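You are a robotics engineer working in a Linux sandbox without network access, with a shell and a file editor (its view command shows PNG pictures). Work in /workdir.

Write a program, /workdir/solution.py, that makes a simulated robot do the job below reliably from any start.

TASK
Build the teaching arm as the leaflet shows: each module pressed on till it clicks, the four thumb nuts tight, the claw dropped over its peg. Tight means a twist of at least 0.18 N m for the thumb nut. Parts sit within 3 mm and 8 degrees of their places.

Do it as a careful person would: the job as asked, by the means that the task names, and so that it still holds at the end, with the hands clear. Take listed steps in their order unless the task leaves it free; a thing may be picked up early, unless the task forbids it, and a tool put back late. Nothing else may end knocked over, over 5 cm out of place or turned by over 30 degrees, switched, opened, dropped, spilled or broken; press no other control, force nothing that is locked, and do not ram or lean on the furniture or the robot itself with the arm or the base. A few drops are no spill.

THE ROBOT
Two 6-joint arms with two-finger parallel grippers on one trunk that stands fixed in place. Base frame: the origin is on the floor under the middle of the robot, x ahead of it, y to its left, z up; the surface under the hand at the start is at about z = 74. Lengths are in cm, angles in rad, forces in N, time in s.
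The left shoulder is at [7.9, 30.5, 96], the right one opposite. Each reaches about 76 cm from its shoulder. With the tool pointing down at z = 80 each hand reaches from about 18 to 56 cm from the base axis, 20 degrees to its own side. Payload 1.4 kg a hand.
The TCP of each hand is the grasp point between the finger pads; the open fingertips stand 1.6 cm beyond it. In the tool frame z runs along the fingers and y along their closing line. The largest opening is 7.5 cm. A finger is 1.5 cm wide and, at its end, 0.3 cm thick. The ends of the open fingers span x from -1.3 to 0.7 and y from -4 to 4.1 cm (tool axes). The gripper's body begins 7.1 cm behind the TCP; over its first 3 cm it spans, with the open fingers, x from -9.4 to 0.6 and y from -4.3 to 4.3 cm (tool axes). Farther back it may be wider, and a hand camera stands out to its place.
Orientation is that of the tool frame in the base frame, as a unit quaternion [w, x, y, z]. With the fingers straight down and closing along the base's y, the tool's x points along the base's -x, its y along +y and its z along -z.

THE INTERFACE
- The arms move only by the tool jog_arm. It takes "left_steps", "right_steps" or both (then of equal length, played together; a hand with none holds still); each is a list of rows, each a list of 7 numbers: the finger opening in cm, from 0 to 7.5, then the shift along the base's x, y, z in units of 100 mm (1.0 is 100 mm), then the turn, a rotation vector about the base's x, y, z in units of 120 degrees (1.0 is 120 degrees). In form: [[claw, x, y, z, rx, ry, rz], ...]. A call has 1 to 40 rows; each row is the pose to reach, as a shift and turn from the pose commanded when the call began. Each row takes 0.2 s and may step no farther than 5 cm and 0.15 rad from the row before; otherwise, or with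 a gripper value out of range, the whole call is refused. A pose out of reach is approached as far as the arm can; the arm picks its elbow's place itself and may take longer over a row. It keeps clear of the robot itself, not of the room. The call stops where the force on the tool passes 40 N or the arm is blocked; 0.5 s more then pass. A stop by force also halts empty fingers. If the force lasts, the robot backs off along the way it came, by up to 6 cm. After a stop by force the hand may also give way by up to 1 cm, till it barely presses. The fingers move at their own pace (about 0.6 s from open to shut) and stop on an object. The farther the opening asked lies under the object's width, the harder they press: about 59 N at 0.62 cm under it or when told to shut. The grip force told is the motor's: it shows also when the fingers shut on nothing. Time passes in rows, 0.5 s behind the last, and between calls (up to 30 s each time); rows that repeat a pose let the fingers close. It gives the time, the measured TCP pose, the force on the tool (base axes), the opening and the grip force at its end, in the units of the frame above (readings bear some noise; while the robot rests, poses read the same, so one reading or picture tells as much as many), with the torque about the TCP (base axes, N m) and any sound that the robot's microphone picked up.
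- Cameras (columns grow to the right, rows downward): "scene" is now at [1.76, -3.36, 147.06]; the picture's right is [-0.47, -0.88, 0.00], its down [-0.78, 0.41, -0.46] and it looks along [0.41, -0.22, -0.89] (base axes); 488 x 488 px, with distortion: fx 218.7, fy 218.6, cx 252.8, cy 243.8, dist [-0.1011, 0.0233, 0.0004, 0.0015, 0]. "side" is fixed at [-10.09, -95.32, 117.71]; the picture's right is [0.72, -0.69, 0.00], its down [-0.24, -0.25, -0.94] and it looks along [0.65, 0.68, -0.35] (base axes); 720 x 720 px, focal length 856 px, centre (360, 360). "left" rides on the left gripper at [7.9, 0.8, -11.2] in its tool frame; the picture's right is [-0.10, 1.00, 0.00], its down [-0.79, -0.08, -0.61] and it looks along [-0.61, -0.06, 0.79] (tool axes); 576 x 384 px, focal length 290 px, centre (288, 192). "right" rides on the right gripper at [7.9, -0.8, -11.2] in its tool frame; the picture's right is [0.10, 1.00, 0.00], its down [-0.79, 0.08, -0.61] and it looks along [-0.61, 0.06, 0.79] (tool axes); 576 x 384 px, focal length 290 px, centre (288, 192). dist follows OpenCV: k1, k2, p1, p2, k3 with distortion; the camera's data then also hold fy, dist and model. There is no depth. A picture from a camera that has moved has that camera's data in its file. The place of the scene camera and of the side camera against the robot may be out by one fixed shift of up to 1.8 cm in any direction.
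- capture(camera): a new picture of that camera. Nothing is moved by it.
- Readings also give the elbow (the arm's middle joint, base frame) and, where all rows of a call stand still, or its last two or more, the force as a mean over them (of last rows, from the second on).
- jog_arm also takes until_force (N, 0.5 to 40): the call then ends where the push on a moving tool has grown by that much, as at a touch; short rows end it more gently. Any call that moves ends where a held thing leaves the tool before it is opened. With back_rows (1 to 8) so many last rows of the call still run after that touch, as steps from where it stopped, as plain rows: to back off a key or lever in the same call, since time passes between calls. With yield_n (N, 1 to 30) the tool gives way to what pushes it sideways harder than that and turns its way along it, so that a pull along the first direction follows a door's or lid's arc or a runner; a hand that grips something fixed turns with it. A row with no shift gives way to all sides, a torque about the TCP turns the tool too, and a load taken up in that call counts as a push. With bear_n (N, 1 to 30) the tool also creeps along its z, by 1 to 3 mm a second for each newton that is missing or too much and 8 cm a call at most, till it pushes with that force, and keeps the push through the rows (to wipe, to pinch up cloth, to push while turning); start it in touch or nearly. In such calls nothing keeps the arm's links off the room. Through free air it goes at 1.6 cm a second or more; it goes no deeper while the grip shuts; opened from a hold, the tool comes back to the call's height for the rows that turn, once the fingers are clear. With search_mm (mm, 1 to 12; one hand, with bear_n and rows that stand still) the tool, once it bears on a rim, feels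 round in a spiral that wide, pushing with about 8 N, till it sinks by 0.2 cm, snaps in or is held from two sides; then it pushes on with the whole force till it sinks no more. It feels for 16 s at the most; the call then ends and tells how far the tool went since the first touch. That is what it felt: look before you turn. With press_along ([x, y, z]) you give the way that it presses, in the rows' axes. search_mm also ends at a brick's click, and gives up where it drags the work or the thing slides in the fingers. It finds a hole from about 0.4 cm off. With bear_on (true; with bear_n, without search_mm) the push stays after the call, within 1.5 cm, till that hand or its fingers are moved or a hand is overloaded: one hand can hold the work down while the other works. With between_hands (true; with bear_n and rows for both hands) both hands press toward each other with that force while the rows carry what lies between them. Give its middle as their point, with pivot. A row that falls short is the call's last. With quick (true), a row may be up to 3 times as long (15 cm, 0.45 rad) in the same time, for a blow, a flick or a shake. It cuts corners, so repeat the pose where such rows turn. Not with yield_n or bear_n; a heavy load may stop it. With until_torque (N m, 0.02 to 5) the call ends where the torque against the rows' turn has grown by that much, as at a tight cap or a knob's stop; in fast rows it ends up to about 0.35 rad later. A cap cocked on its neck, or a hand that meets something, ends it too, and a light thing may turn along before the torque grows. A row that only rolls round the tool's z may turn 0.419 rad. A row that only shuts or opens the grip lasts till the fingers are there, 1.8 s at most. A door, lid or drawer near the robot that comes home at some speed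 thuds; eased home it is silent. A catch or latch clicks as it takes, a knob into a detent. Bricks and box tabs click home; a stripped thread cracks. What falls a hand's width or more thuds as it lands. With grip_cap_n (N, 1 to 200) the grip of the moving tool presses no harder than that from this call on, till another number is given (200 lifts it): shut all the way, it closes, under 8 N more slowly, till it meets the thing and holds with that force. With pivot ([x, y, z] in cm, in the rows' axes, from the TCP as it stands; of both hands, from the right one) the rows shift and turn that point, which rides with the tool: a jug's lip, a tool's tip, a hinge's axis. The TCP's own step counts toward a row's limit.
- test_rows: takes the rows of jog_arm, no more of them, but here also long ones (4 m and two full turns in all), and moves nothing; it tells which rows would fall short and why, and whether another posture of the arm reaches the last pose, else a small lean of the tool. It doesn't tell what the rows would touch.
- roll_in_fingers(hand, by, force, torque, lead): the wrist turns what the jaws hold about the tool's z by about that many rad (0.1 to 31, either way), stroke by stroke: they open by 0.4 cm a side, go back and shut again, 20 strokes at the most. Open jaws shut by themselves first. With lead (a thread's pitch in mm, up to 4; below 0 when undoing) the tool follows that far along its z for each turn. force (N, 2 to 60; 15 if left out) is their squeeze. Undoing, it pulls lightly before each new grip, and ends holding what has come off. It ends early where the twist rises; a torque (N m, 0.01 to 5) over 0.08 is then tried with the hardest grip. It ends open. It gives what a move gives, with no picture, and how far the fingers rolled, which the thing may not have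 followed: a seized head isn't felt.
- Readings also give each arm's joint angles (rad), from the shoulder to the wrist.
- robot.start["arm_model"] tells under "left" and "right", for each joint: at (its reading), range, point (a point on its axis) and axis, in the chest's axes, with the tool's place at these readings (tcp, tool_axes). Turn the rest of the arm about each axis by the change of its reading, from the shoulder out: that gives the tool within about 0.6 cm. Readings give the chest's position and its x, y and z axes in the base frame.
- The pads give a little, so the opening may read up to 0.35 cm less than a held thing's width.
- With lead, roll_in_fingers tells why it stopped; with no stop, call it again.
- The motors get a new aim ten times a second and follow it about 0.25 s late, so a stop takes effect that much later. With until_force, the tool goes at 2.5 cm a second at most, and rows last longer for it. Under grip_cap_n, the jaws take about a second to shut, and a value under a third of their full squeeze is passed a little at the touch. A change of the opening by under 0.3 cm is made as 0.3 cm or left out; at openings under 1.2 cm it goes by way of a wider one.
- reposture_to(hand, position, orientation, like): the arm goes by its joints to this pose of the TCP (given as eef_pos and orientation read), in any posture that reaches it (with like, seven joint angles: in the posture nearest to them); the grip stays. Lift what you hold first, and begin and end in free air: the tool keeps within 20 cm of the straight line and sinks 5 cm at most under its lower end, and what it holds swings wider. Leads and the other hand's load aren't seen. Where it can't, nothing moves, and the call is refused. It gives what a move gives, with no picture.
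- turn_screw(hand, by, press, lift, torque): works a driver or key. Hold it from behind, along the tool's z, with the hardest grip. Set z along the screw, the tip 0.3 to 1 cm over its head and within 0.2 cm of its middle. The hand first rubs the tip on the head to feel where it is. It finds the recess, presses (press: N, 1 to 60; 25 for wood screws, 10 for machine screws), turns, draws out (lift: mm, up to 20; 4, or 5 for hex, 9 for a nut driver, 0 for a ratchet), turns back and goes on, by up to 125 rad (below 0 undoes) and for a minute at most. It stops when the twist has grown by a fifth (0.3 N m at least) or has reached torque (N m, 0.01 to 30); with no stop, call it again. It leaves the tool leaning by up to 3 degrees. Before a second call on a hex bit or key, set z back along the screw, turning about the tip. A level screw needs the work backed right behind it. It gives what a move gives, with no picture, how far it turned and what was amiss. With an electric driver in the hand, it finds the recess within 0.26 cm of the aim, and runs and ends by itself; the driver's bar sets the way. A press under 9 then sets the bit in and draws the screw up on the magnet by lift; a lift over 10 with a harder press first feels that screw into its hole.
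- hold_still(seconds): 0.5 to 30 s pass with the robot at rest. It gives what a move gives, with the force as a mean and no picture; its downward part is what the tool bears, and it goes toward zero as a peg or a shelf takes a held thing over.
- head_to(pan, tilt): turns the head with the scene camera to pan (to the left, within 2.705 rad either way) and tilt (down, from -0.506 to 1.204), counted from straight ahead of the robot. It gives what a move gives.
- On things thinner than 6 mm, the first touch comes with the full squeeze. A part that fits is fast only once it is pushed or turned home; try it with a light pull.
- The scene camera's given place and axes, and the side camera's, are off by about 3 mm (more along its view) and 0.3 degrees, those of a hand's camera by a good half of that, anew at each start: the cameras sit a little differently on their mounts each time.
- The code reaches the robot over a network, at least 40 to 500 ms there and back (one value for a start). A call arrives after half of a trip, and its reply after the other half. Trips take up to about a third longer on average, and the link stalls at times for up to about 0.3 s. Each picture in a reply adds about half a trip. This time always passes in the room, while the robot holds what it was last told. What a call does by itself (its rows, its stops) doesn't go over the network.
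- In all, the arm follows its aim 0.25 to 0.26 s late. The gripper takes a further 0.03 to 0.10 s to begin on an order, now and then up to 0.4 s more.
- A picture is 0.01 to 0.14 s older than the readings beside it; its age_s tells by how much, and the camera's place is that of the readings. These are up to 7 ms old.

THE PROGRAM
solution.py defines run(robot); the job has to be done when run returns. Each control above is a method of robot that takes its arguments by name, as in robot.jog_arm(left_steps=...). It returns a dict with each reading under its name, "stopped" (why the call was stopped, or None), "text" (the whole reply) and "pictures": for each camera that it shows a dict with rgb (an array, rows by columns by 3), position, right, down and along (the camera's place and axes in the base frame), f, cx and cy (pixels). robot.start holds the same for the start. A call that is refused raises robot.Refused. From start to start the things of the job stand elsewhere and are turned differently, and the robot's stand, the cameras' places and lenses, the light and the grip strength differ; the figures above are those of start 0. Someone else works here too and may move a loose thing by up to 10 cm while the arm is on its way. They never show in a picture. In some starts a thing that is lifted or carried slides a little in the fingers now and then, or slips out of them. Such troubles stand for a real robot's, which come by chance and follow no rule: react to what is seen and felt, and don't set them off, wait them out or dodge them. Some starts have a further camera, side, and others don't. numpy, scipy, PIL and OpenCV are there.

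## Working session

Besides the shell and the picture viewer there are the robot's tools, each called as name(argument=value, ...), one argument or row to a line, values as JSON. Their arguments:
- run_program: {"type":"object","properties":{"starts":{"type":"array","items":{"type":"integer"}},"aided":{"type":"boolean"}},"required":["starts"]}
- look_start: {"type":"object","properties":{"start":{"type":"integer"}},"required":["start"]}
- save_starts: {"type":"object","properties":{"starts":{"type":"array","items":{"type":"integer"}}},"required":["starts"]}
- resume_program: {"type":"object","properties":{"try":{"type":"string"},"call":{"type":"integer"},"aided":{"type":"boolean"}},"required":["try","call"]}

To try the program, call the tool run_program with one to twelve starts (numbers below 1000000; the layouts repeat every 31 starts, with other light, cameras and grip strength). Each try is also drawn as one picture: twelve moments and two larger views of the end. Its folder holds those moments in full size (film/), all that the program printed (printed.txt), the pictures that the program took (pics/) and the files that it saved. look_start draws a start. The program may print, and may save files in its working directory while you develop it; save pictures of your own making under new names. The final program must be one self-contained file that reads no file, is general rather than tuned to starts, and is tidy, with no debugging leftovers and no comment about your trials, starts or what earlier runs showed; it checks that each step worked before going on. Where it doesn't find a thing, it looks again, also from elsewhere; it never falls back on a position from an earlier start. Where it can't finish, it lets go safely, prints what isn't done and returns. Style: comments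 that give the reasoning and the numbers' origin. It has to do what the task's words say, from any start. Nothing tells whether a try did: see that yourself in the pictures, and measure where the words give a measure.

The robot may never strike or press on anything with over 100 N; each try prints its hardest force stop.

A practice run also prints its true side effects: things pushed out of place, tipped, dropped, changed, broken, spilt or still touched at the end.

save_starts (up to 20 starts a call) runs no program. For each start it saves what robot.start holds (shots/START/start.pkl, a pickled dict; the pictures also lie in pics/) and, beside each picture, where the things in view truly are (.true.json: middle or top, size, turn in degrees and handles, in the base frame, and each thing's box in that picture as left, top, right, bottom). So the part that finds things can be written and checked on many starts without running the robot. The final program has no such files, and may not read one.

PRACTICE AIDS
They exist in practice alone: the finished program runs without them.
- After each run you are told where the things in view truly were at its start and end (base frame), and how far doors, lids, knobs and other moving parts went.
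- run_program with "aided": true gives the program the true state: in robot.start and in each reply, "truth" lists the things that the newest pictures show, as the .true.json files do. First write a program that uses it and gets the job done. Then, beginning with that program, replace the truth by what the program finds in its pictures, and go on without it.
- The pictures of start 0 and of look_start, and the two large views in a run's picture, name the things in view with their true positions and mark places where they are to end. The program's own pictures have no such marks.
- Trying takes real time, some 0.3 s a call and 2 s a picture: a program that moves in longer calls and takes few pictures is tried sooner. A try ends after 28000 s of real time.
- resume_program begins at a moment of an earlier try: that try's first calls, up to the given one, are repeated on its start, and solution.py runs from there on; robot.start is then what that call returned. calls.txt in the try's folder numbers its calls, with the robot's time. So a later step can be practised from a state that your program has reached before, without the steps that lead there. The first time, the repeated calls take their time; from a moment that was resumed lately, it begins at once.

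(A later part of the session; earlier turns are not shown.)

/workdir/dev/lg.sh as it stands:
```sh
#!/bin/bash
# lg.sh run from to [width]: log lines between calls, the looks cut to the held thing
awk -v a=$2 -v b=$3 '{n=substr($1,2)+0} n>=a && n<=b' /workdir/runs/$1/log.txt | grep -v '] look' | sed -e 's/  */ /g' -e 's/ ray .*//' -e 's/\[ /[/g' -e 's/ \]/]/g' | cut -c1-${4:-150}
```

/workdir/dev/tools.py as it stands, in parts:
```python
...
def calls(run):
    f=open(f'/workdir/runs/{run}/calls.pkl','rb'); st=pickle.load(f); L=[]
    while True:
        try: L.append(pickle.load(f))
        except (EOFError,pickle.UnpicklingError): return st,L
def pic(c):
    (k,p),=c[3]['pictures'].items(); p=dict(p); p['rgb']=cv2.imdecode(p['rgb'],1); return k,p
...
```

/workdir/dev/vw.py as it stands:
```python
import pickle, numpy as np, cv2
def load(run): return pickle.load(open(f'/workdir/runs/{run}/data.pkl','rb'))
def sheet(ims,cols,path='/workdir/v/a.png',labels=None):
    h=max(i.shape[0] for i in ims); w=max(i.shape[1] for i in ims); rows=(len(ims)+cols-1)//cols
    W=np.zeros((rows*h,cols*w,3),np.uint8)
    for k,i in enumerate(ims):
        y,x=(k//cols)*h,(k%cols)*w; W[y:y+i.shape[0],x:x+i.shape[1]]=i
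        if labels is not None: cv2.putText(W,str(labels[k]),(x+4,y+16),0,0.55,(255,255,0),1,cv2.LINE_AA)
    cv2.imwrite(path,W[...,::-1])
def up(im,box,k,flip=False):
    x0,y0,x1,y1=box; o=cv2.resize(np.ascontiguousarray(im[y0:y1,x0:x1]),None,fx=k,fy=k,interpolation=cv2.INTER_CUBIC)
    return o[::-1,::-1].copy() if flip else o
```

```bash
cd /workdir; cat src/f_world.py
```

```text
# ---------------------------------------------------------------- finding and following things

TRAY_SLOTS = {f'{kind} {n + 1}': pose((7.5 - 5 * n, y, TRAY_TOP))
              for kind, y in (('spacer', 2.8), ('nut', -2.8)) for n in range(4)}
# Large and many-coloured things are sought first, so that small ones can't be seen in them.
SOUGHT = ['base', 'leaflet', 'tray', 'deck', 'board', 'battery', 'radio', 'disc', 'forearm',
          'upper', 'claw', 'shoulder', 'servo', 'elbow', 'head']
PLATEAUS = {'tray': TRAY_TOP, 'stand': STAND_TOP, 'base': BASE_TOP, 'deck': .55}
# The kit is laid out with its x to the robot's right, give or take 45 degrees.
LAID_OUT = about(2, np.arange(-145, -30, 11) * DEG)
ALL_ROUND = about(2, np.arange(0, 360, 12) * DEG)
HALF_TURN = pose(yaw=np.pi)
FLAT_STEPS = [0, 1, 5]          # the ways in which a thing can move on a level surface
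# The leaflet is found by its foot, with a strip of table before it.
LEAFLET_FOOT = Shape(Shape([box(WHITE, (0, 9), 41.5, (-.2, 0))]).placed(
    pose(R=about(1, -LEAFLET_SLOPE))) + [box(TABLE, (-2.5, 0), 41.5, (0, .1))])
# The share of a thing's expected edges that shows when it is where it is thought to be is
# about 0.8, and under 0.4 when it is not.
SURE, LIKELY, ASTRAY = .6, .5, .45


def best_pose(evidence, shape, poses, spread, rounds=5, views=1):
    """The best of the poses in the given pictures, bettered by ever smaller random steps.

    spread gives the steps' axes and sizes, a row for each. Returns a merit (1: the whole shape
    shows in its own colours, in that many views at least) and the pose.
    """
    def score(poses, thinning=1):
        return sum(np.array(e.score(shape, poses, thinning)) for e in evidence)

    if len(poses) > 100:
        rough = np.concatenate([score(poses[i:i + 500], 5)[0] for i in range(0, len(poses), 500)])
        poses = poses[np.argsort(-rough)[:100]]
    chance, middle = np.random.default_rng(0), pose(shape.middle)
    for size in .65 ** np.arange(rounds + 1):
        scores = score(poses)
        best, (gain, shown, whole) = poses[scores[0].argmax()], scores[:, scores[0].argmax()]
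        steps = size * chance.normal(size=(40, len(spread))) @ spread
        steps[0] = 0
        poses = np.array([nudged(best @ middle, step) for step in steps]) @ inv(middle)
    return gain / 3 / max(shown, .8 * views * whole / len(evidence)), best


class World:
    """The arms and the things on the table, kept up to date from hand-camera pictures."""

    def __init__(self, robot):
        self.kalman = Filter()
        self.arms = [Arm(robot, side, self.kalman) for side in ('right', 'left')]
        self.things = {name: Thing(self.kalman, name)
                       for name in SOUGHT + ['stand'] + list(TRAY_SLOTS)}
        for name, slot in TRAY_SLOTS.items():
            self[name].rest_on(self['tray'], slot, spread6(.04, .02, .5, 0))
        self['stand'].rest_on(self['deck'], pose(-UP * STAND_TOP), spread6(.05, 0, 0, 1))

    def __getitem__(self, name):
        return self.things[name]

    def known(self, but=()):
        return [t for t in self.things.values() if t.known and t not in but]

    def family(self, thing):
        """The thing and all that stands on it."""
        return [t for t in self.things.values()
                if t is thing or t.found and thing in t.chain() and t.name != 'stand']

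    def ground(self, places):
        """The height of the level surface under each place."""
        level = np.full(len(places), TABLE_Z)
        for thing in self.known():
            if thing.name in PLATEAUS:
                inside = (abs(move(inv(thing.pose), places)[:, :2]) < thing.shape.high[:2]).all(1)
                level[inside] = np.maximum(level[inside], thing.pose[2, 3] + PLATEAUS[thing.name])
        return level

    # ---- following

    def study(self, arm, view):
        """Updates all from a picture; returns how well it bears out each thing that it shows."""
        things = [t for t in self.known() if t.name not in ('leaflet', 'stand')]
        supports = {}
        while True:
            others = self.known(but=things)
            step, drop, edges = fit_edges(self.kalman, view, arm.camera, things, lambda: [
                (t.shape, t.pose) for t in others] + arm.hand_items())
            clear = {t: e.support() for t, e in edges.items() if e.trust.sum() > 8}
            supports.update(clear)
            astray = [t for t in clear if clear[t] < ASTRAY]
            if not astray:
                self.kalman.settle(drop)
                self.edges = edges; snap(self, arm, view, supports)     #DEV
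                return supports
            self.kalman.shift(-step)
            things = [t for t in things if t not in astray]

    def shown(self, thing, supports):
        return max(supports.get(t, 0) for t in self.family(thing))

    def confirm(self, arm, view, supports, thing):
        """Makes sure that the picture shows the thing, and what it stands on, where they are."""
        for doubted in dict.fromkeys([thing.chain()[-1], thing]):
            if self.shown(doubted, supports) >= SURE:
                continue
            if self.relock(arm, view, doubted) or self.find(arm, view, doubted):
                supports = self.study(arm, view)
            elif self.shown(doubted, supports) < LIKELY:
                doubted.found = False
                raise Setback(f'the {doubted.name} is not where it was')
        for stray, support in supports.items():
            near = np.linalg.norm(stray.pose[:3, 3] - arm.tool.pose[:3, 3]) < 25
            if support < .25 and near and stray.parent is None and stray is not thing:
                self.find(arm, view, stray)

    def follow_held(self, arm, view):
        """As study, allowing that the thing in the hand has slid along the pads."""
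        thing, before = arm.held, self.kalman.save()
        supports = self.study(arm, view)
        if supports.get(thing, 0) < max(SURE, .88 * thing.support):
            steady = self.kalman.save()
            self.kalman.restore(before)
            slide = np.array([.4, .03, .4, DEG, 10 * DEG, DEG])
            self.kalman.loosen(thing, slide)
            slid = self.study(arm, view)
            if slid.get(thing, 0) < ASTRAY and self.relock(arm, view, thing, 2 * slide):
                slid = self.study(arm, view)
            if slid.get(thing, 0) > max(SURE - .05, supports.get(thing, 0) + .04):
                log('   SLID', fmt(step_between(before[1][self.kalman.members.index(thing)]['local'], thing.local)), supports.get(thing), slid[thing])   #DEV
                supports = slid
            else:
                self.kalman.restore(steady)
        thing.support = supports.get(thing, 0)
        return supports

    # ---- searching

    def evidence(self, arm, view, but=()):
        return Evidence(view, arm.camera.pose,
                        [(t.shape, t.pose) for t in self.known(but)] + arm.hand_items())

    def whole_shape(self, thing):
        family = self.family(thing)
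        if len(family) == 1:
            return thing.shape
        return Shape([solid for t in family for solid in t.shape.placed(inv(thing.pose) @ t.pose)])

    def may_lie_at(self, spots):
        """Whether spots are within an arm's 76 cm, and not at the leaflet with its white margin."""
        reach = np.min([np.linalg.norm((spots - arm.foot)[:, :2], axis=1) for arm in self.arms], 0)
        free = (reach < 77) & (spots[:, 0] > 20)
        if self['leaflet'].known:
            x, y, _ = move(inv(self['leaflet'].pose), spots).T
            free &= (x < 0) | (abs(y) > 23)
        return free

    def search(self, thing, evidence, turns, levels, near=None):
        """Where the thing shows best in the pictures, lying on one of the levels; and how well."""
        shape = self.whole_shape(thing)
        cell = .3 + .06 * shape.radius
        poses, spots_at = [], {}
        for R, level in itertools.product(turns, levels):
            height = round(level + np.ptp(shape.extent(R[2])) / 2, 2)
            if (level, height) not in spots_at:
                spots = np.vstack([e.spots(shape, height) for e in evidence])[:, :2]
                spots = cell * np.unique((spots / cell).round(), axis=0)
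                spots = np.c_[spots, np.full(len(spots), height)]
                keep = self.may_lie_at(spots)
                if near is not None:
                    keep &= np.linalg.norm((spots - near)[:, :2], axis=1) < 2.5
                if thing.name not in PLATEAUS:
                    keep &= abs(self.ground(spots) - level) < .1
                spots_at[level, height] = spots[keep]
            poses.append(pose(spots_at[level, height] - R @ shape.middle, R))
        poses = np.concatenate(poses)
        if not len(poses):
            return 0, None
        return best_pose(evidence, shape, poses, np.diag(spread6(.6 * cell, 0, 0, 6))[FLAT_STEPS])

    def relock(self, arm, view, thing, spread=None):
        """Catches a thing that is a little farther off than its edges can be followed."""
        spread = spread6(1, .3 if thing.parent else 0, 0, 8) if spread is None else spread
        saved, shape = self.kalman.save(), self.whole_shape(thing)
        axes = thing.parent.pose[:3, :3] if thing.parent else np.eye(3)
        steps = np.diag(np.hypot(spread, spread6(0, .3, 0, 0))) @ np.kron(np.eye(2), axes.T)
        poses = np.array([nudged(thing.pose, step)
                          for step in np.random.default_rng(0).normal(size=(400, 6)) @ steps])
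        _, T = best_pose([self.evidence(arm, view, self.family(thing))], shape, poses, steps / 2)
        seen = inv(arm.camera.pose) @ T
        self.kalman.loosen(thing, spread)
        if thing is not arm.held:
            self.kalman.loosen(arm, .1 * np.array(arm.ERROR_SPREAD))
        thing.found = True
        thing.insist(arm.camera, seen, [.2, .2, .6] + [4 * DEG] * 3)
        return self.accept(arm, view, thing, saved, SURE)

    def find(self, arm, view, thing, rests=(0,), least=SURE, close_ups=()):
        """Searches the picture for a thing that has been moved and lies in one of these ways.

        Given the evidence of close-ups, it searches these, and only around the thing's last place.
        """
        saved, last = self.kalman.save(), thing.pose
        thing.found = False
        shape, evidence = self.whole_shape(thing), close_ups or [self.evidence(arm, view)]
        near = move(last, shape.middle) if close_ups else None
        levels = [TABLE_Z] + [t.pose[2, 3] + PLATEAUS[t.name] for t in self.known()
                              if t.name in PLATEAUS and thing.name not in ('base', 'tray')]
        if thing.name == 'deck':
            levels = [TABLE_Z, TABLE_Z + STAND_TOP]
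        finds = []
        for rest in rests:
            merit, T = self.search(thing, evidence, ALL_ROUND @ RESTS[rest], levels, near)
            if merit > .2:
                # Most parts look the same after half a turn: take the lesser turn then.
                pair = np.array([T, T @ pose(shape.middle) @ HALF_TURN @ pose(-shape.middle)])
                gains = sum(e.score(shape, pair)[0] for e in evidence)
                lesser = (pair[:, :3, :3] * last[:3, :3]).sum((1, 2)).argmax()
                # Where two ways to lie look alike, upright is the likelier.
                finds.append((gains[0] * (.96 if rest else 1),
                              pair[lesser if gains[1] > .93 * gains[0] else 0]))
        log('   find', thing.name, [(rest_of(T), round(float(g), 1)) for g, T in finds])   #DEV
        for _, T in sorted(finds, key=lambda find: -find[0])[:2]:
            # Toppled, or on another thing, it may well be propped up on something.
            level = lean_of(T) < .1 and T[2, 3] < TABLE_Z + .1
            thing.rest_on(None, T, spread6(1, .05, .5, 6) if level else spread6(1, .4, 5, 6))
            if self.accept(arm, view, thing, saved, least):
                return True
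        self.kalman.restore(saved)
        return False

    def accept(self, arm, view, thing, saved, least):
        """Keeps a guess at a thing's place if the picture's edges bear it out."""
        support = self.shown(thing, self.study(arm, view))
        log('   guess', thing.name, round(float(support), 2), thing.pose[:3, 3], rest_of(thing.pose), round(yaw_of(thing.pose) / DEG))   #DEV
        if support < least:
            self.kalman.restore(saved)
        return support >= least

    def read_peg(self, arm, view, disc):
        """Only its small peg shows how the round disc is turned, so that takes a near picture."""
        to_camera = inv(arm.camera.pose)
        poses, fits = disc.pose @ pose(yaw=np.arange(-90, 90, 4) * DEG), []
        for T in to_camera @ poses:
            edges = Edges(view, [(DISC_PEG, T), (DISC_BODY, T)], 0, to_camera @ pose(UP * TABLE_Z), 3)
            if edges.count:
                edges.system(T, .7)
            fits.append(edges.support() if edges.count else 0)
        T = poses[np.argmax(np.roll(fits, -1) + 2 * np.array(fits) + np.roll(fits, 1))]
        if T[1, 0] > 0:
            T = T @ HALF_TURN
        log('   peg', round(yaw_of(disc.pose) / DEG), round(yaw_of(T) / DEG))   #DEV
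        if abs(step_between(disc.pose, T)[5]) > 4.5 * DEG:
            disc.rest_on(None, T, spread6(.2, .05, .5, 5))
            self.study(arm, view)

    # ---- the first look round

    @staticmethod
    def take_tint(arm, views):
        """Takes the table's colour from the pictures' top rows, which show little else."""
        tint = np.median(np.vstack([view.features[:100:3, ::3] for view in views]), (0, 1))
        arm.table_tint = arm.table_tint + tint
        for view in views:
            view.features -= tint

    def sight_base(self, arm, view):
        arm.recall(view)
        base = self['base']
        return self.search(base, [self.evidence(arm, view, but=[base])], LAID_OUT, [TABLE_Z])

    def survey(self, shots):
        """Finds every thing from pictures (arm, view) of the whole table."""
        base, lying = self['base'], spread6(1, .02, .1, 6)
        # The base's known shape first tells each arm how far off its readings are.
        for arm in self.arms:
            views = [view for owner, view in shots if owner is arm]
            self.take_tint(arm, views)
            finds = [self.sight_base(arm, view) for view in views]
            order = np.argsort([-merit for merit, _ in finds])
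            merit, T = finds[order[0]]
            log('base merits', arm.side, np.array([m for m, _ in finds]))   #DEV
            if merit > .15:
                arm.recall(views[order[0]])
                seen = inv(arm.camera.pose) @ T
                if not base.known:
                    base.rest_on(None, T, spread6(10, .02, .1, 60))
                base.insist(arm.camera, seen, [.6, .6, 2.] + [6 * DEG] * 3)
                for k in order:
                    arm.recall(views[k])
                    self.study(arm, views[k])
        evidence = []
        for arm, view in shots:
            arm.recall(view)
            evidence.append(self.evidence(arm, view))
        for name in SOUGHT[1:]:
            thing = self[name]
            if name == 'leaflet':
                # It stands behind the base, facing the robot.
                poses = np.array([pose(base.pose[:3, 3] + [x, y, 0], yaw=yaw * DEG)
                                  for x in range(10, 34, 2) for y in range(-15, 16, 3)
                                  for yaw in (-8, 0, 8)])
                finds = [(1, best_pose(evidence, LEAFLET_FOOT, poses,
                                       np.diag(lying)[FLAT_STEPS])[1])]
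            else:
                level = TABLE_Z + (STAND_TOP if name == 'deck' else 0)
                finds = [self.search(thing, [e], LAID_OUT, [level]) for e in evidence]
                # A look-alike seldom shows at the same spot from elsewhere.
                finds = [best_pose(evidence, self.whole_shape(thing), T[None],
                                   np.diag(lying)[FLAT_STEPS] / 2, rounds=2, views=2)
                         for merit, T in finds if merit > .2]
            merit, T = max(finds, key=lambda find: find[0], default=(0, None))
            thing.merit = round(float(merit), 2)   #DEV
            if merit > 0:
                before = self.known()
                thing.rest_on(None, T, lying)
                for e in evidence:
                    e.explain([(t.shape, t.pose) for t in self.known(but=before)])
        for arm, view in shots:
            arm.recall(view)
            for thing, support in self.study(arm, view).items():
                thing.support = max(thing.support, support)
        log('survey', {n: (getattr(self[n], 'merit', 0), round(float(self[n].support), 2)) for n in SOUGHT})   #DEV
        for name in SOUGHT[2:]:
            self[name].found &= self[name].support > ASTRAY
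```

```bash
cd /workdir; cat src/b_shapes.py; bash dev/lg.sh 033_start204 190 235 200
```

```text
# ---------------------------------------------------------------- the kit's shapes
# Sizes are in cm, measured in hand-camera pictures of the kit. Each shape has its origin in the
# middle of its underside (under its socket, if it has one) and its x along the base's when fitted.

BASE_TOP, TRAY_TOP, STAND_TOP = 1.385, .8, 1.4
STUDS = [(x, y) for y in (3.6, -3.6) for x in (-8.7, .3)]       # those far from the robot first
LEAFLET_SLOPE = 1.08


def seat_wall(x, y, length, width):
    """The low white wall around a module's seat on the base."""
    thick, z = .29, (BASE_TOP, 1.87)
    return ([box(WHITE, span(x, length), span(y + s * (width - thick) / 2, thick), z) for s in SIDES]
            + [box(WHITE, span(x + s * (length - thick) / 2, thick), span(y, width), z) for s in SIDES])


def claw_link(side, start, end):
    dx, dy = np.subtract(end, start)
    x, y = np.add(start, end) / 2
    return box(GREY, span(x, np.hypot(dx, dy)), span(side * y, .59), (.02, 1.13),
               side * np.arctan2(dy, dx))


# A socket shows as a dark patch; it tells whether a fallen part lies upside down.
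SOCKET = box(BLACK, 1.4, .9, (-.03, 0))
SHAPES = {kind: Shape(solids) for kind, solids in {
    'base': [box(SLATE, 21.76, 13., (.77, BASE_TOP)),
             *[rod(STEEL, .56, x, y, (BASE_TOP, 5.6)) for x, y in STUDS],
             *[rod(ALU, .56, x, y, (5.6, 6.38)) for x, y in STUDS],
             *seat_wall(-4.21, 0, 4.65, 2.67), *seat_wall(6.79, -3.79, 6.29, 3.69),
             *seat_wall(6.79, 3.02, 6.27, 4.67),
             *[rod(BLACK, 3.17, a * 9.48, b * 5.08, (0, .15)) for a in SIDES for b in SIDES]],
    'battery': [box(BLUE, 5.52, 2.93, (0, 1.78))],
    'board': [box(BLACK, 5.48, 3.91, (0, 1.35)), box(GREEN, 5.28, 3.7, (1.35, 1.44)),
              box(WHITE, span(1.39, 1.38), 2.37, (1.44, 1.71)),
              box(GOLD, span(1.39, .43), 1.55, (1.71, 2.34)),
              box(BLACK, span(-1.28, 1.36), span(-.08, 1.36), (1.44, 1.56)),
              box(WHITE, span(-1.31, 2.2), span(1.4, .59), (1.44, 1.62))],
    'radio': [box(RED, 1.35, 2.34, (0, 1.93)), box(ALU, .83, 1.66, (1.93, 1.97)),
              box(BLACK, .5, 1.6, (-.03, 0))],
    'servo': [box(BLACK, 3.92, 1.93, (0, 1.11)), box(STEEL, 3.92, 1.93, (1.11, 2.29)),
              box(BLACK, 3.92, 1.93, (2.29, 3.5)), rod(WHITE, 1.48, 0, 0, (3.5, 4.42)),
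              box(GOLD, .97, .55, (4.42, 5.22))],
    'spacer': [rod(MIRROR, 1.39, 0, 0, (0, 3.77)), rod(BLACK, .63, 0, 0, (-.01, 3.78))],
    'nut': [rod(GOLD, 2.58, 0, 0, (0, 1.235)), rod(ANY, .6, 0, 0, (-.01, 1.245))],
    'deck': [box(ORANGE, 11.08, 5.2, (0, .54)),
             *[box(ORANGE, span(s * 4.5, 2.18), 9.37, (0, .54)) for s in SIDES],
             *[rod(ANY, .68, a * 4.5, b * 3.6, (.53, .55)) for a in SIDES for b in SIDES],
             rod(ANY, 1.59, 0, 0, (.53, .55))],
    'disc': [rod(WHITE, 5.18, 0, 0, (0, 1.27)), box(GREY, 1.34, .79, (1.27, 2.16)),
             box(BLACK, 1.05, .65, (-.03, 0))],
    'shoulder': [box(ORANGE, 4.2, 2.4, (0, .79)), box(BLACK, 4.15, 2.34, (.79, 3.35)), SOCKET,
                 box(GREY, 1.36, .83, (3.35, 4.24)), rod(WHITE, 2.01, 0, (-1.4, 1.4), 2.08)],
    'upper': [*[box(ORANGE, 2.96, span(s * 1.33, .3), (0, 5.75)) for s in SIDES],
              box(SLATE, 2.74, 2.36, (0, 1.35)), box(GREY, 2.74, 2.36, (4.98, 5.75)),
              box(GREY, 1.34, .84, (5.75, 6.63)),
              *[rod(ANY, 1.05, 0, span(s * 1.33, .32), z) for s in SIDES for z in (2.28, 3.99)]],
    'elbow': [box(BLACK, 3.15, 1.94, (0, 2.66)), box(GREY, 1.36, .83, (2.66, 3.54)),
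              rod(WHITE, 1.5, 0, (-1.19, 1.19), 1.68)],
    'forearm': [box(ORANGE, 2.76, 2.38, (0, 1.74)), box(ORANGE, (1.38, 8.94), 1.93, (0, .45)), SOCKET,
                *[box(ORANGE, (1.38, 5.77), span(s * 1.05, .28), (0, 1.74)) for s in SIDES],
                box(GREY, 1.32, .81, (1.74, 2.63)), box(GREY, span(7.49, 1.36), .81, (.45, 1.34))],
    'head': [box(WHITE, 2.18, 2.57, (0, 2.35)), rod(BLACK, 1.25, (1.09, 1.57), 0, 1.57), SOCKET],
    'claw': [box(BLACK, 2.95, 3.31, (0, 1.97)),
             *[rod(WHITE, 1.39, .49, s * .8, (1.97, 2.19)) for s in SIDES],
             *[claw_link(s, (1.39, 1.31), (3.65, 2.28)) for s in SIDES],
             *[claw_link(s, (3.65, 2.28), (6., 1.41)) for s in SIDES]],
    'tray': [box(WHITE, 19.98, 9.95, (0, .7))],
    'stand': [box(WHITE, 10.35, 7.89, (0, .34)),
              *[box(WHITE, span(s * 4.5, .8), 7.89, (0, STAND_TOP - .05)) for s in SIDES]],
    'leaflet': [box(WHITE, (.5, 16.), 42., (0, .2)),
                *Shape([box(WHITE, (0, 30.), 41.5, (-.4, 0)), box(ANY, (.8, 29.2), 39.9, (0, .02))])
                .placed(pose((0, 0, .3), about(1, -LEAFLET_SLOPE)))],
}.items()}
DISC_BODY, DISC_PEG = (Shape([solid]) for solid in SHAPES['disc'].solids[:2])
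[191 368s] push 10 [-2.2 0.3 16.1] 0 (-0.06 0.04 -0.16|-0.4 0.3 0.0)
[192 368s] see push T (-0.03 -0.03 -0.07|0.0 -0.4 0.0) F [-2.2 0.3 16.1] aim [0. 0.]
[194 371s] released (-0.02 -0.05 -0.01|-0.1 -0.1 -0.1) 0.69 clicks 0
[194 371s] ===== nut 1 left 60 15 cost 0.1 4.9 3.9
[196 376s] approach (1.39 -0.03 -4.52|-0.1 -0.4 -0.5) moved (0.00 0.00 -0.00|0.0 0.0 -0.0)
[198 378s] approach (0.51 0.04 -2.12|-0.3 0.1 0.3) moved (0.00 0.00 0.00|0.0 0.0 0.0)
[199 382s] gripped 2.43 52.2 [1.1 -1.4 2.9] (-0.20 -0.03 -0.07|-0.1 0.5 0.0)
[201 383s] lifted (-0.09 -0.01 -0.01|0.0 0.2 -0.0) 0.82 2.43
[202 387s] HEARD None stopped in row 8 (left hand): the held thing left the tool; the commanded pose is now the measured one
[202 387s] SETBACK nut 1 stopped in row 8 (left hand): the held thing left the tool; the commanded pose is now the measured one | fit:2495 set_on:2470 bring:2222 travel:1486 jog:1018
[203 389s] SEEK nut 1 [44.43 20.57 74.01]
[205 391s] guess nut 1 0.82 [47.33 23.02 74.01] 0 -62
[211 403s] find nut 1 [(0, 33.9), (1, 29.1), (1, 29.1), (3, 29.3), (3, 29.3), (5, 32.6)]
[211 403s] guess nut 1 0.81 [47.34 23. 74.01] 0 -59
[211 403s] examined nut 1 [47.35 22.99 73.98] 0.0
[211 403s] ===== nut 1 left 75 15 cost 0.2 4.9 3.9
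[213 408s] approach (1.34 0.24 -4.16|0.6 -0.6 0.7) moved (-0.00 0.01 0.01|0.0 -0.0 -0.0)
[215 411s] approach (0.25 0.23 -2.31|-0.0 0.6 -0.2) moved (-0.01 0.01 0.02|0.0 0.0 -0.0)
[216 415s] gripped 2.38 51.6 [-0.8 0.6 3.5] (0.07 0.03 0.03|-0.0 -0.3 0.1)
[218 417s] lifted (0.00 -0.01 -0.01|-0.0 -0.1 -0.0) 0.8 2.38
[220 422s] see enter F (0.09 0.21 2.74|0.2 -0.4 -0.3) F [-8.5 3. -0.9] aim [0. 0.]
[222 424s] see enter F (-0.09 -0.07 1.25|-0.3 -0.0 -0.1) F [1.2 0.9 1.6] aim [0. 0.]
[224 428s] see enter T (-0.01 0.02 0.02|-0.2 -0.3 0.4) F [1.3 -0.1 1.1] aim [0. 0.]
[226 432s] see catch_thread T (0.07 0.10 0.43|0.1 0.1 -49.4) F [1.9 -2.1 -3.2] aim [0. 0.]
[228 436s] released (-0.05 -0.07 0.11|0.1 -0.0 -0.0) 0.71 clicks 0
[228 436s] ===== strokes nut 1 left tilt 15 sweep 145 secs 100
[230 440s] nut 0.04 F [7.1 -3.2 -0.1] off (-1.06 0.73 4.04|-0.0 0.8 -0.1) base [49.58 -0.87] -84.7 offset [-0.04 -0.56 0.4 -0.28 -0.17 -0.21]
[234 447s] nut 0.06 F [-8.9 5.2 -0.3] off (-0.07 0.17 0.17|0.2 -0.2 0.2) base [49.53 -0.96] -84.7 offset [-0.09 0.11 -0.23 0.04 -0.1 -0.23]
[235 453s] turned tq [0.07 -0.06 0.04] grip 30.4 2.43 F [-9.3 2.7 -0.1] off (0.17 0.10 -0.02|-0.2 -0.1 0.6)
```

```bash
cd /workdir; cat dev/t_p.py; cat dev/ovs.py; cd dev; python t_p.py 033_start204 198 207 209 211 215 222 224 226 228
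```

```text
from tools import *
st,L=calls(sys.argv[1]); ims=[]
for n in sys.argv[2:]:
    ims.append(pic(L[int(n)-1])[1]['rgb'][::-1,::-1].copy())
sheet(ims,3,labels=sys.argv[2:])
import sys,cv2,numpy as np
from vw import sheet
# usage: ovs.py cols w h scale run:call ...   crop about the TCP in the (flipped, 2x) overlays
cols,w,h,k=int(sys.argv[1]),int(sys.argv[2]),int(sys.argv[3]),float(sys.argv[4]); ims=[];lab=[]; run=None
for a in sys.argv[5:]:
    if ':' in a: run,a=a.split(':')
    im=cv2.imread(f'/workdir/runs/{run}/ov/{a}.jpg')[...,::-1]; cy=min(430,768-h//2) if h<768 else 384
    ims.append(cv2.resize(im[max(0,cy-h//2):cy+h//2,576-w//2:576+w//2],None,fx=k,fy=k,interpolation=cv2.INTER_AREA)); lab.append(run[-7:]+':'+a)
sheet(ims,cols,labels=lab)
```

View /workdir/v/a.png

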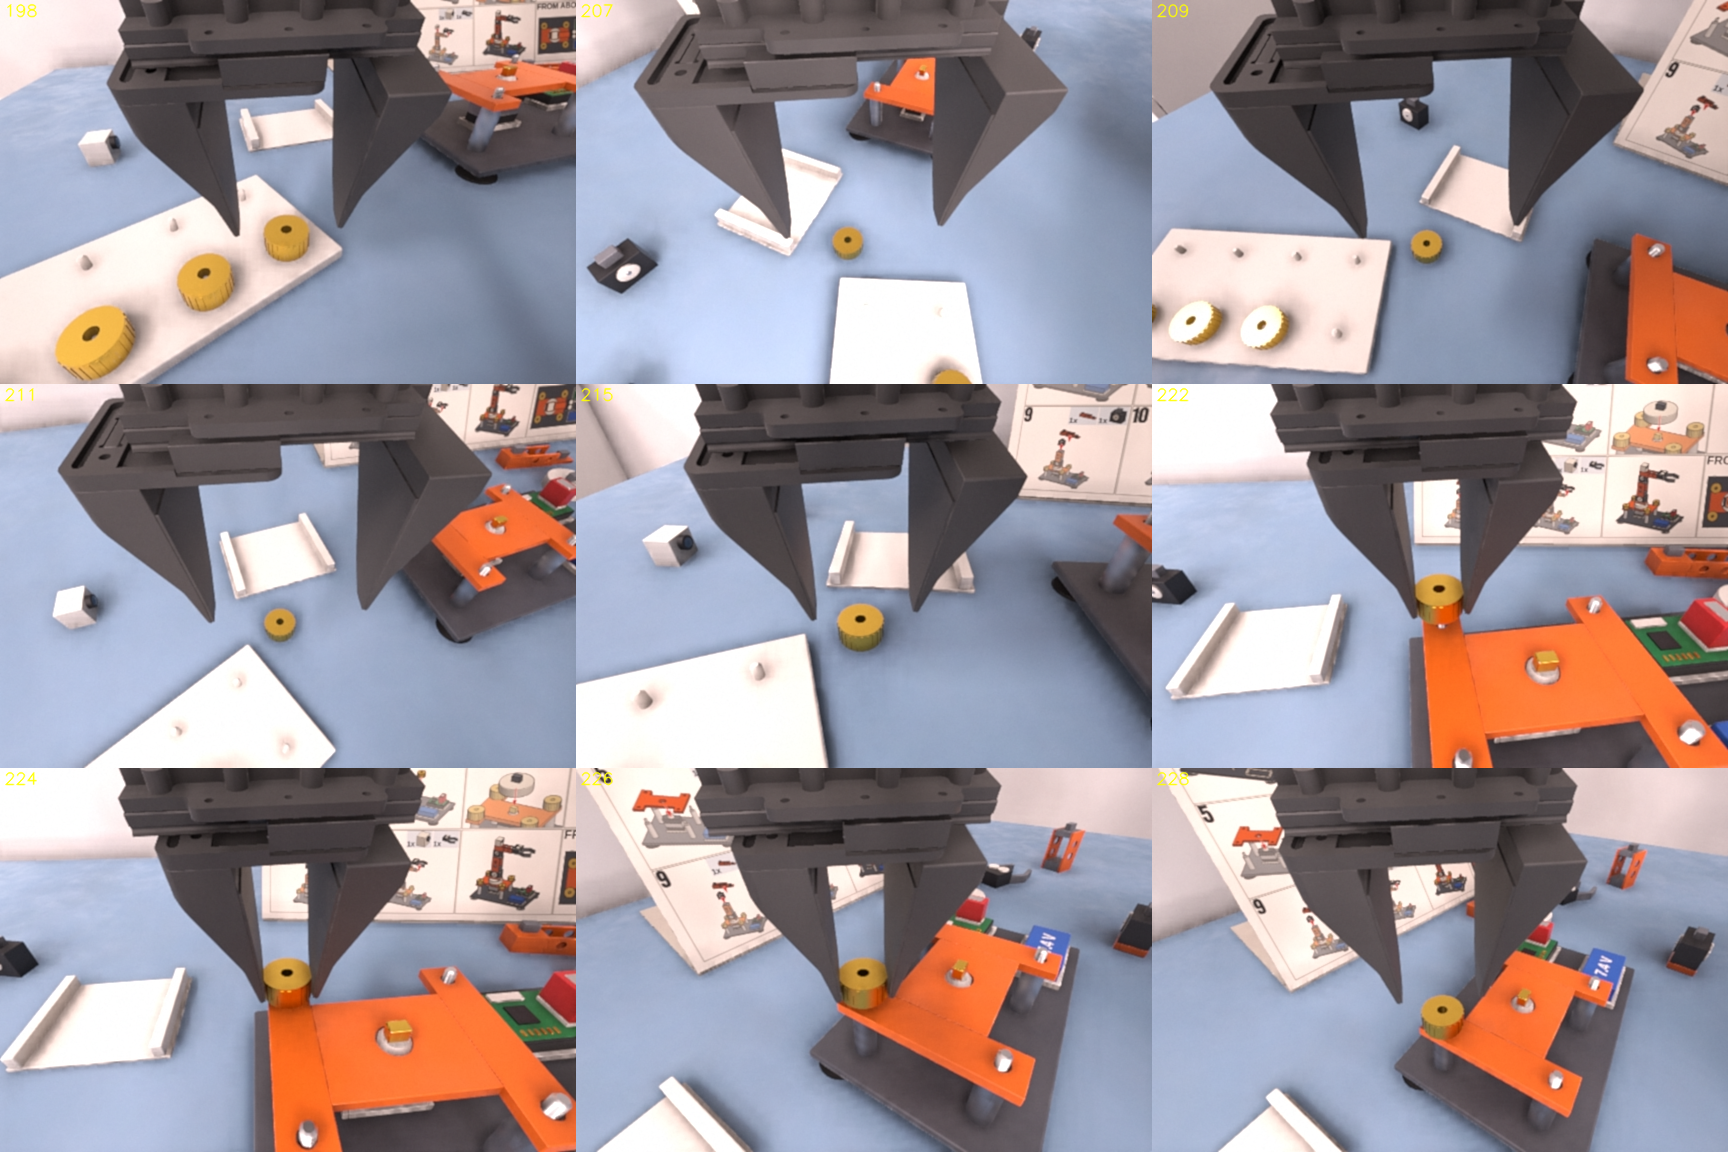

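```bash
cd /workdir/dev; cat > t_z.py <<'E'
from tools import *
import cv2
# usage: t_z.py size run:call:x:y ...  (x,y in the flipped picture)
h=int(sys.argv[1]); ims=[]; lab=[]; C={}
for a in sys.argv[2:]:
    run,n,x,y=a.split(':')
    if run not in C: C[run]=calls(run)[1]
    im=pic(C[run][int(n)-1])[1]['rgb'][::-1,::-1]
    x,y=int(x),int(y)
    ims.append(cv2.resize(im[max(0,y-h):y+h,max(0,x-h):x+h].copy(),(400,400),interpolation=cv2.INTER_CUBIC)); lab.append(run[-4:]+':'+n)
sheet(ims,4,labels=lab)
E
R=033_start204; python t_z.py 35 $R:198:287:238 $R:201:287:215 $R:215:285:243 $R:218:287:215 $R:222:287:215 $R:224:287:215 $R:226:287:215 $R:228:290:245; grep -n "nut" ../runs/$R/log.txt | grep -v "s\] *nut 0" | head -40; ls ../runs/$R | head -30
```

```text
13:[21 31s] look base:0.85 tray:0.79 deck:0.80 board:0.79 battery:0.84 disc:0.86 forearm:0.79 upper:0.81 claw:0.82 shoulder:0.84 servo:0.83 head:0.80 spacer 1:0.80 spacer 2:0.81 nut 1:0.85
16:[21 31s] look base:0.86 tray:0.79 board:0.80 battery:0.86 radio:0.83 disc:0.87 forearm:0.78 upper:0.79 claw:0.80 shoulder:0.84 servo:0.83 spacer 1:0.79 spacer 2:0.79 nut 1:0.84 nut 2:0.85
21:[21 31s] look base:0.74 tray:0.84 deck:0.74 board:0.66 battery:0.79 radio:0.71 upper:0.64 shoulder:0.74 servo:0.77 elbow:0.80 head:0.78 spacer 1:0.74 spacer 2:0.75 spacer 3:0.74 nut 1:0.80 nut 2:0.82
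22:[21 31s] look base:0.72 tray:0.83 deck:0.74 servo:0.79 elbow:0.83 head:0.76 spacer 1:0.75 spacer 2:0.75 spacer 3:0.73 spacer 4:0.66 nut 1:0.82 nut 2:0.81 nut 3:0.81 nut 4:0.81
63:[58 108s] look base:0.74 tray:0.80 deck:0.72 battery:0.76 claw:0.74 shoulder:0.79 servo:0.80 elbow:0.77 spacer 1:0.74 nut 1:0.84
65:[60 110s] look base:0.72 tray:0.78 deck:0.71 battery:0.71 claw:0.76 servo:0.80 elbow:0.78 nut 1:0.84
68:[63 116s] look base:0.70 tray:0.77 deck:0.71 board:0.54 battery:0.80 disc:0.80 claw:0.75 servo:0.77 elbow:0.79 nut 1:0.83
104:[96 184s] look base:0.72 tray:0.84 deck:0.73 forearm:0.76 servo:0.75 head:0.73 spacer 1:0.74 spacer 2:0.74 spacer 3:0.70 nut 1:0.83 nut 2:0.86
106:[98 186s] look base:0.69 tray:0.86 deck:0.72 servo:0.75 head:0.74 spacer 1:0.72 spacer 2:0.69 spacer 3:0.68 nut 1:0.83 nut 2:0.86
109:[101 192s] look base:0.72 tray:0.85 deck:0.72 servo:0.76 elbow:0.84 head:0.74 spacer 1:0.73 spacer 2:0.74 spacer 3:0.69 nut 1:0.83
136:[125 236s] look base:0.64 tray:0.84 deck:0.68 elbow:0.80 spacer 1:0.66 spacer 2:0.72 spacer 3:0.69 spacer 4:0.69 nut 1:0.80 nut 2:0.82 nut 3:0.83
138:[127 238s] look base:0.74 tray:0.84 deck:0.68 elbow:0.78 spacer 2:0.71 spacer 3:0.69 spacer 4:0.71 nut 1:0.80 nut 2:0.83 nut 3:0.83
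141:[130 243s] look base:0.77 tray:0.85 deck:0.72 elbow:0.82 head:0.73 spacer 2:0.68 spacer 3:0.66 spacer 4:0.69 nut 1:0.81 nut 2:0.83
158:[142 270s] look base:0.77 tray:0.85 deck:0.72 head:0.82 spacer 3:0.74 spacer 4:0.73 nut 1:0.82 nut 2:0.83 nut 3:0.81 nut 4:0.83
160:[144 272s] look base:0.78 tray:0.83 deck:0.70 head:0.80 spacer 3:0.71 spacer 4:0.70 nut 1:0.81 nut 2:0.82 nut 3:0.82 nut 4:0.82
163:[147 277s] look tray:0.84 deck:0.73 head:0.77 spacer 3:0.74 spacer 4:0.74 nut 1:0.81 nut 2:0.82 nut 3:0.82 nut 4:0.83
180:[159 304s] look tray:0.85 deck:0.73 elbow:0.69 spacer 4:0.76 nut 1:0.78 nut 2:0.81 nut 3:0.81 nut 4:0.79
182:[161 307s] look tray:0.85 deck:0.74 elbow:0.55 spacer 4:0.69 nut 2:0.80 nut 3:0.81 nut 4:0.79
185:[164 312s] look tray:0.84 deck:0.77 elbow:0.82 head:0.80 spacer 4:0.68 nut 2:0.82 nut 3:0.83 nut 4:0.83
221:[194 371s] ===== nut 1 left 60 15 cost 0.1 4.9 3.9
222:[196 376s] look base:0.59 tray:0.83 deck:0.69 forearm:0.74 servo:0.61 head:0.73 spacer 3:0.58 nut 1:0.81 nut 2:0.81 nut 3:0.83
224:[198 378s] look base:0.56 tray:0.84 deck:0.72 servo:0.62 head:0.72 spacer 3:0.61 nut 1:0.81 nut 2:0.81 nut 3:0.82
227:[201 383s] look base:0.61 tray:0.83 deck:0.71 servo:0.65 head:0.71 spacer 3:0.60 nut 1:0.82 nut 2:0.81 nut 3:0.80
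230:[202 387s] SETBACK nut 1 stopped in row 8 (left hand): the held thing left the tool; the commanded pose is now the measured one | fit:2495 set_on:2470 bring:2222 travel:1486 jog:1018
231:[203 389s] SEEK nut 1 [44.43 20.57 74.01]
232:[205 391s] look base:0.71 tray:0.83 deck:0.63 board:0.73 battery:0.77 disc:0.69 claw:0.76 head:0.74 nut 2:0.82
233:[205 391s] look base:0.71 tray:0.83 deck:0.63 board:0.73 battery:0.77 disc:0.68 claw:0.77 head:0.74 nut 1:0.82 nut 2:0.82
234:[205 391s]    guess nut 1 0.82 [47.33 23.02 74.01] 0 -62
236:[209 399s] look base:0.66 tray:0.79 deck:0.66 elbow:0.82 nut 2:0.41 nut 3:0.40
238:[211 403s]    find nut 1 [(0, 33.9), (1, 29.1), (1, 29.1), (3, 29.3), (3, 29.3), (5, 32.6)]
239:[211 403s] look base:0.57 tray:0.84 deck:0.68 board:0.73 radio:0.73 disc:0.75 forearm:0.62 servo:0.70 head:0.70 spacer 4:0.46 nut 1:0.81
240:[211 403s]    guess nut 1 0.81 [47.34 23.   74.01] 0 -59
241:[211 403s] look base:0.60 tray:0.84 deck:0.64 elbow:0.82 nut 1:0.80
242:[211 403s] look base:0.66 tray:0.78 deck:0.66 elbow:0.83 nut 1:0.79 nut 2:0.43 nut 3:0.39
243:[211 403s] look base:0.58 tray:0.84 deck:0.69 board:0.71 radio:0.73 disc:0.74 forearm:0.62 servo:0.71 head:0.70 spacer 4:0.46 nut 1:0.81
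244:[211 403s]    examined nut 1 [47.35 22.99 73.98] 0.0
245:[211 403s] ===== nut 1 left 75 15 cost 0.2 4.9 3.9
246:[213 408s] look base:0.60 tray:0.84 deck:0.76 head:0.68 spacer 1:0.42 nut 1:0.81
248:[215 411s] look base:0.51 tray:0.83 deck:0.77 head:0.66 spacer 1:0.38 nut 1:0.80
251:[218 417s] look base:0.52 tray:0.83 deck:0.77 head:0.67 spacer 1:0.33 nut 1:0.80
calls.pkl
calls.txt
film
film.png
j123_spa2.pkl
j140_spa3.pkl
j157_spa4.pkl
j174_deck.pkl
j194_nut1.pkl
j21_boad.pkl
j228_tig1.pkl
j365_tig1.pkl
j37_baty.pkl
j514_tig1.pkl
j55_sero.pkl
j663_tig1.pkl
j74_rado.pkl
j93_spa1.pkl
log.txt
ov
pics
printed.txt
solution.py
```

View /workdir/v/a.png

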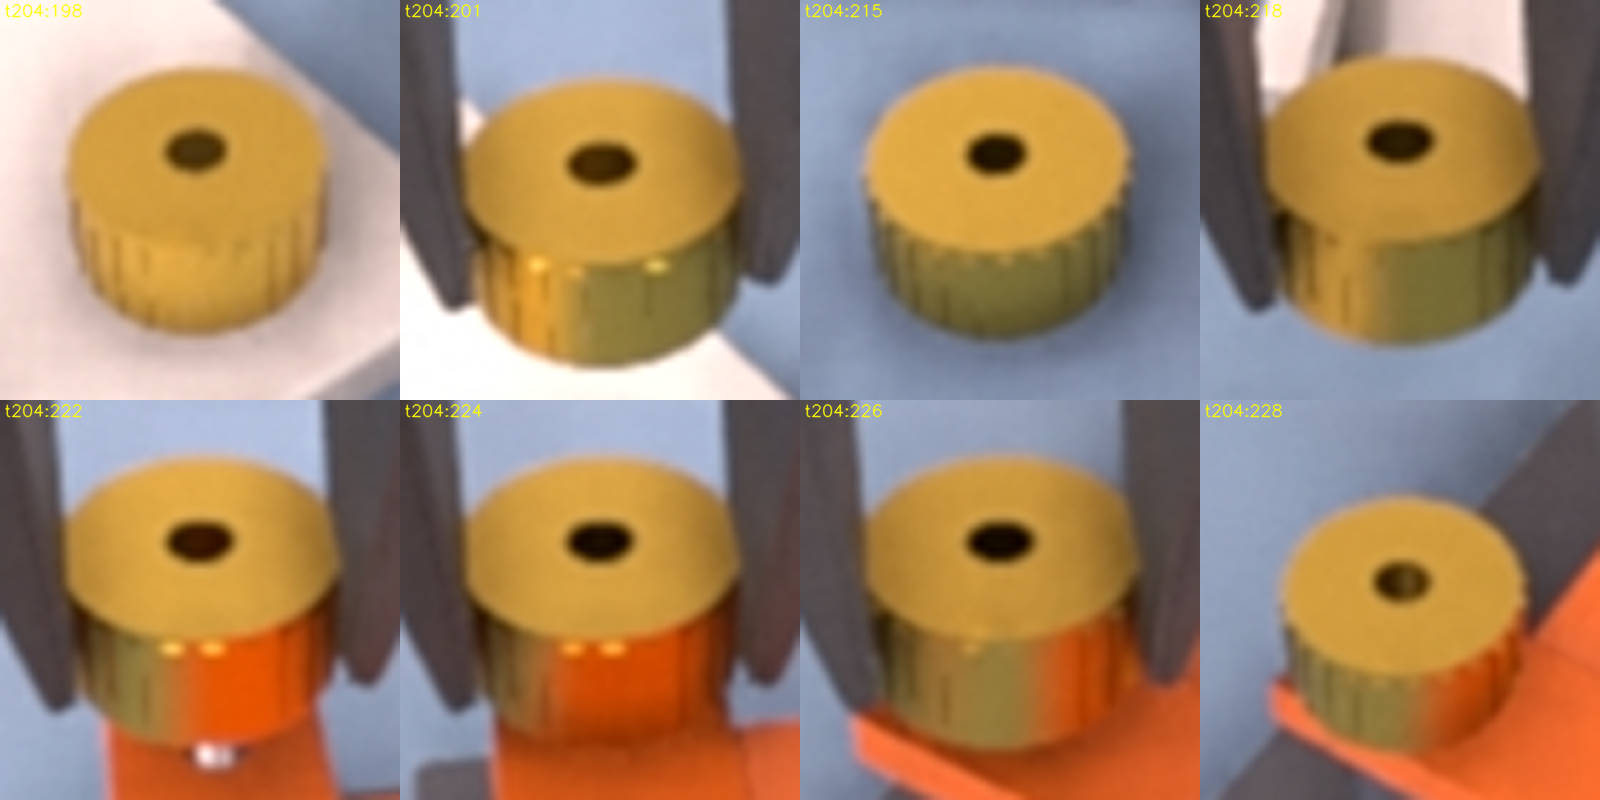

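```bash
cd /workdir/runs/033_start204; cat printed.txt | head -30; ls pics | head -5; ls film; tail -5 calls.txt; cd ..; grep -l "SEEK nut" */log.txt | head -30
```

```text
nut 1: stopped in row 8 (left hand): the held thing left the tool; the commanded pose is now the measured one
nut 1: it does not get tight
nut 1: it does not get tight
nut 1: it does not get tight
nut 1: it does not get tight
Not done: nut 1, nut 2, nut 3, nut 4, disc, shoulder, upper, elbow, forearm, head, claw
000_left.json
000_left.png
000_right.json
000_right.png
000_scene.json
00_0s.png
01_55s.png
02_105s.png
03_173s.png
04_278s.png
05_432s.png
06_598s.png
07_780s.png
08_967s.png
09_1196s.png
10_1474s.png
11_1741s.png
805 1731.3 s jog_arm
806 1732.4 s jog_arm
807 1733.5 s jog_arm
808 1736.2 s jog_arm
809 1740.3 s jog_arm
024_start47/log.txt
026_start62/log.txt
027_start1002/log.txt
027_start1003/log.txt
027_start1011/log.txt
027_start1021/log.txt
027_start1026/log.txt
027_start1036/log.txt
033_start204/log.txt
033_start205/log.txt
```

```bash
cd /workdir/runs; for r in 02[5-9]_* 03*_*; do grep -H "see enter T\|see catch_thread\|===== nut" $r/log.txt 2>/dev/null | awk '/===== nut/{n=1;print;next} /see catch_thread/{print prev; print} {prev=$0}' ; done | grep "see enter T" | sed 's/.*see enter T (\([^|]*\)|.*/\1/' | awk '{print $3}' | sort -n | uniq -c
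```

```text
      1 0.02
      1 0.51
      2 0.52
      1 0.53
      6 0.54
      9 0.55
     13 0.56
     11 0.57
     14 0.58
     20 0.59
     19 0.60
     14 0.61
     20 0.62
     20 0.63
     12 0.64
      8 0.65
      2 0.66
      3 0.67
      2 0.68
      1 0.69
```

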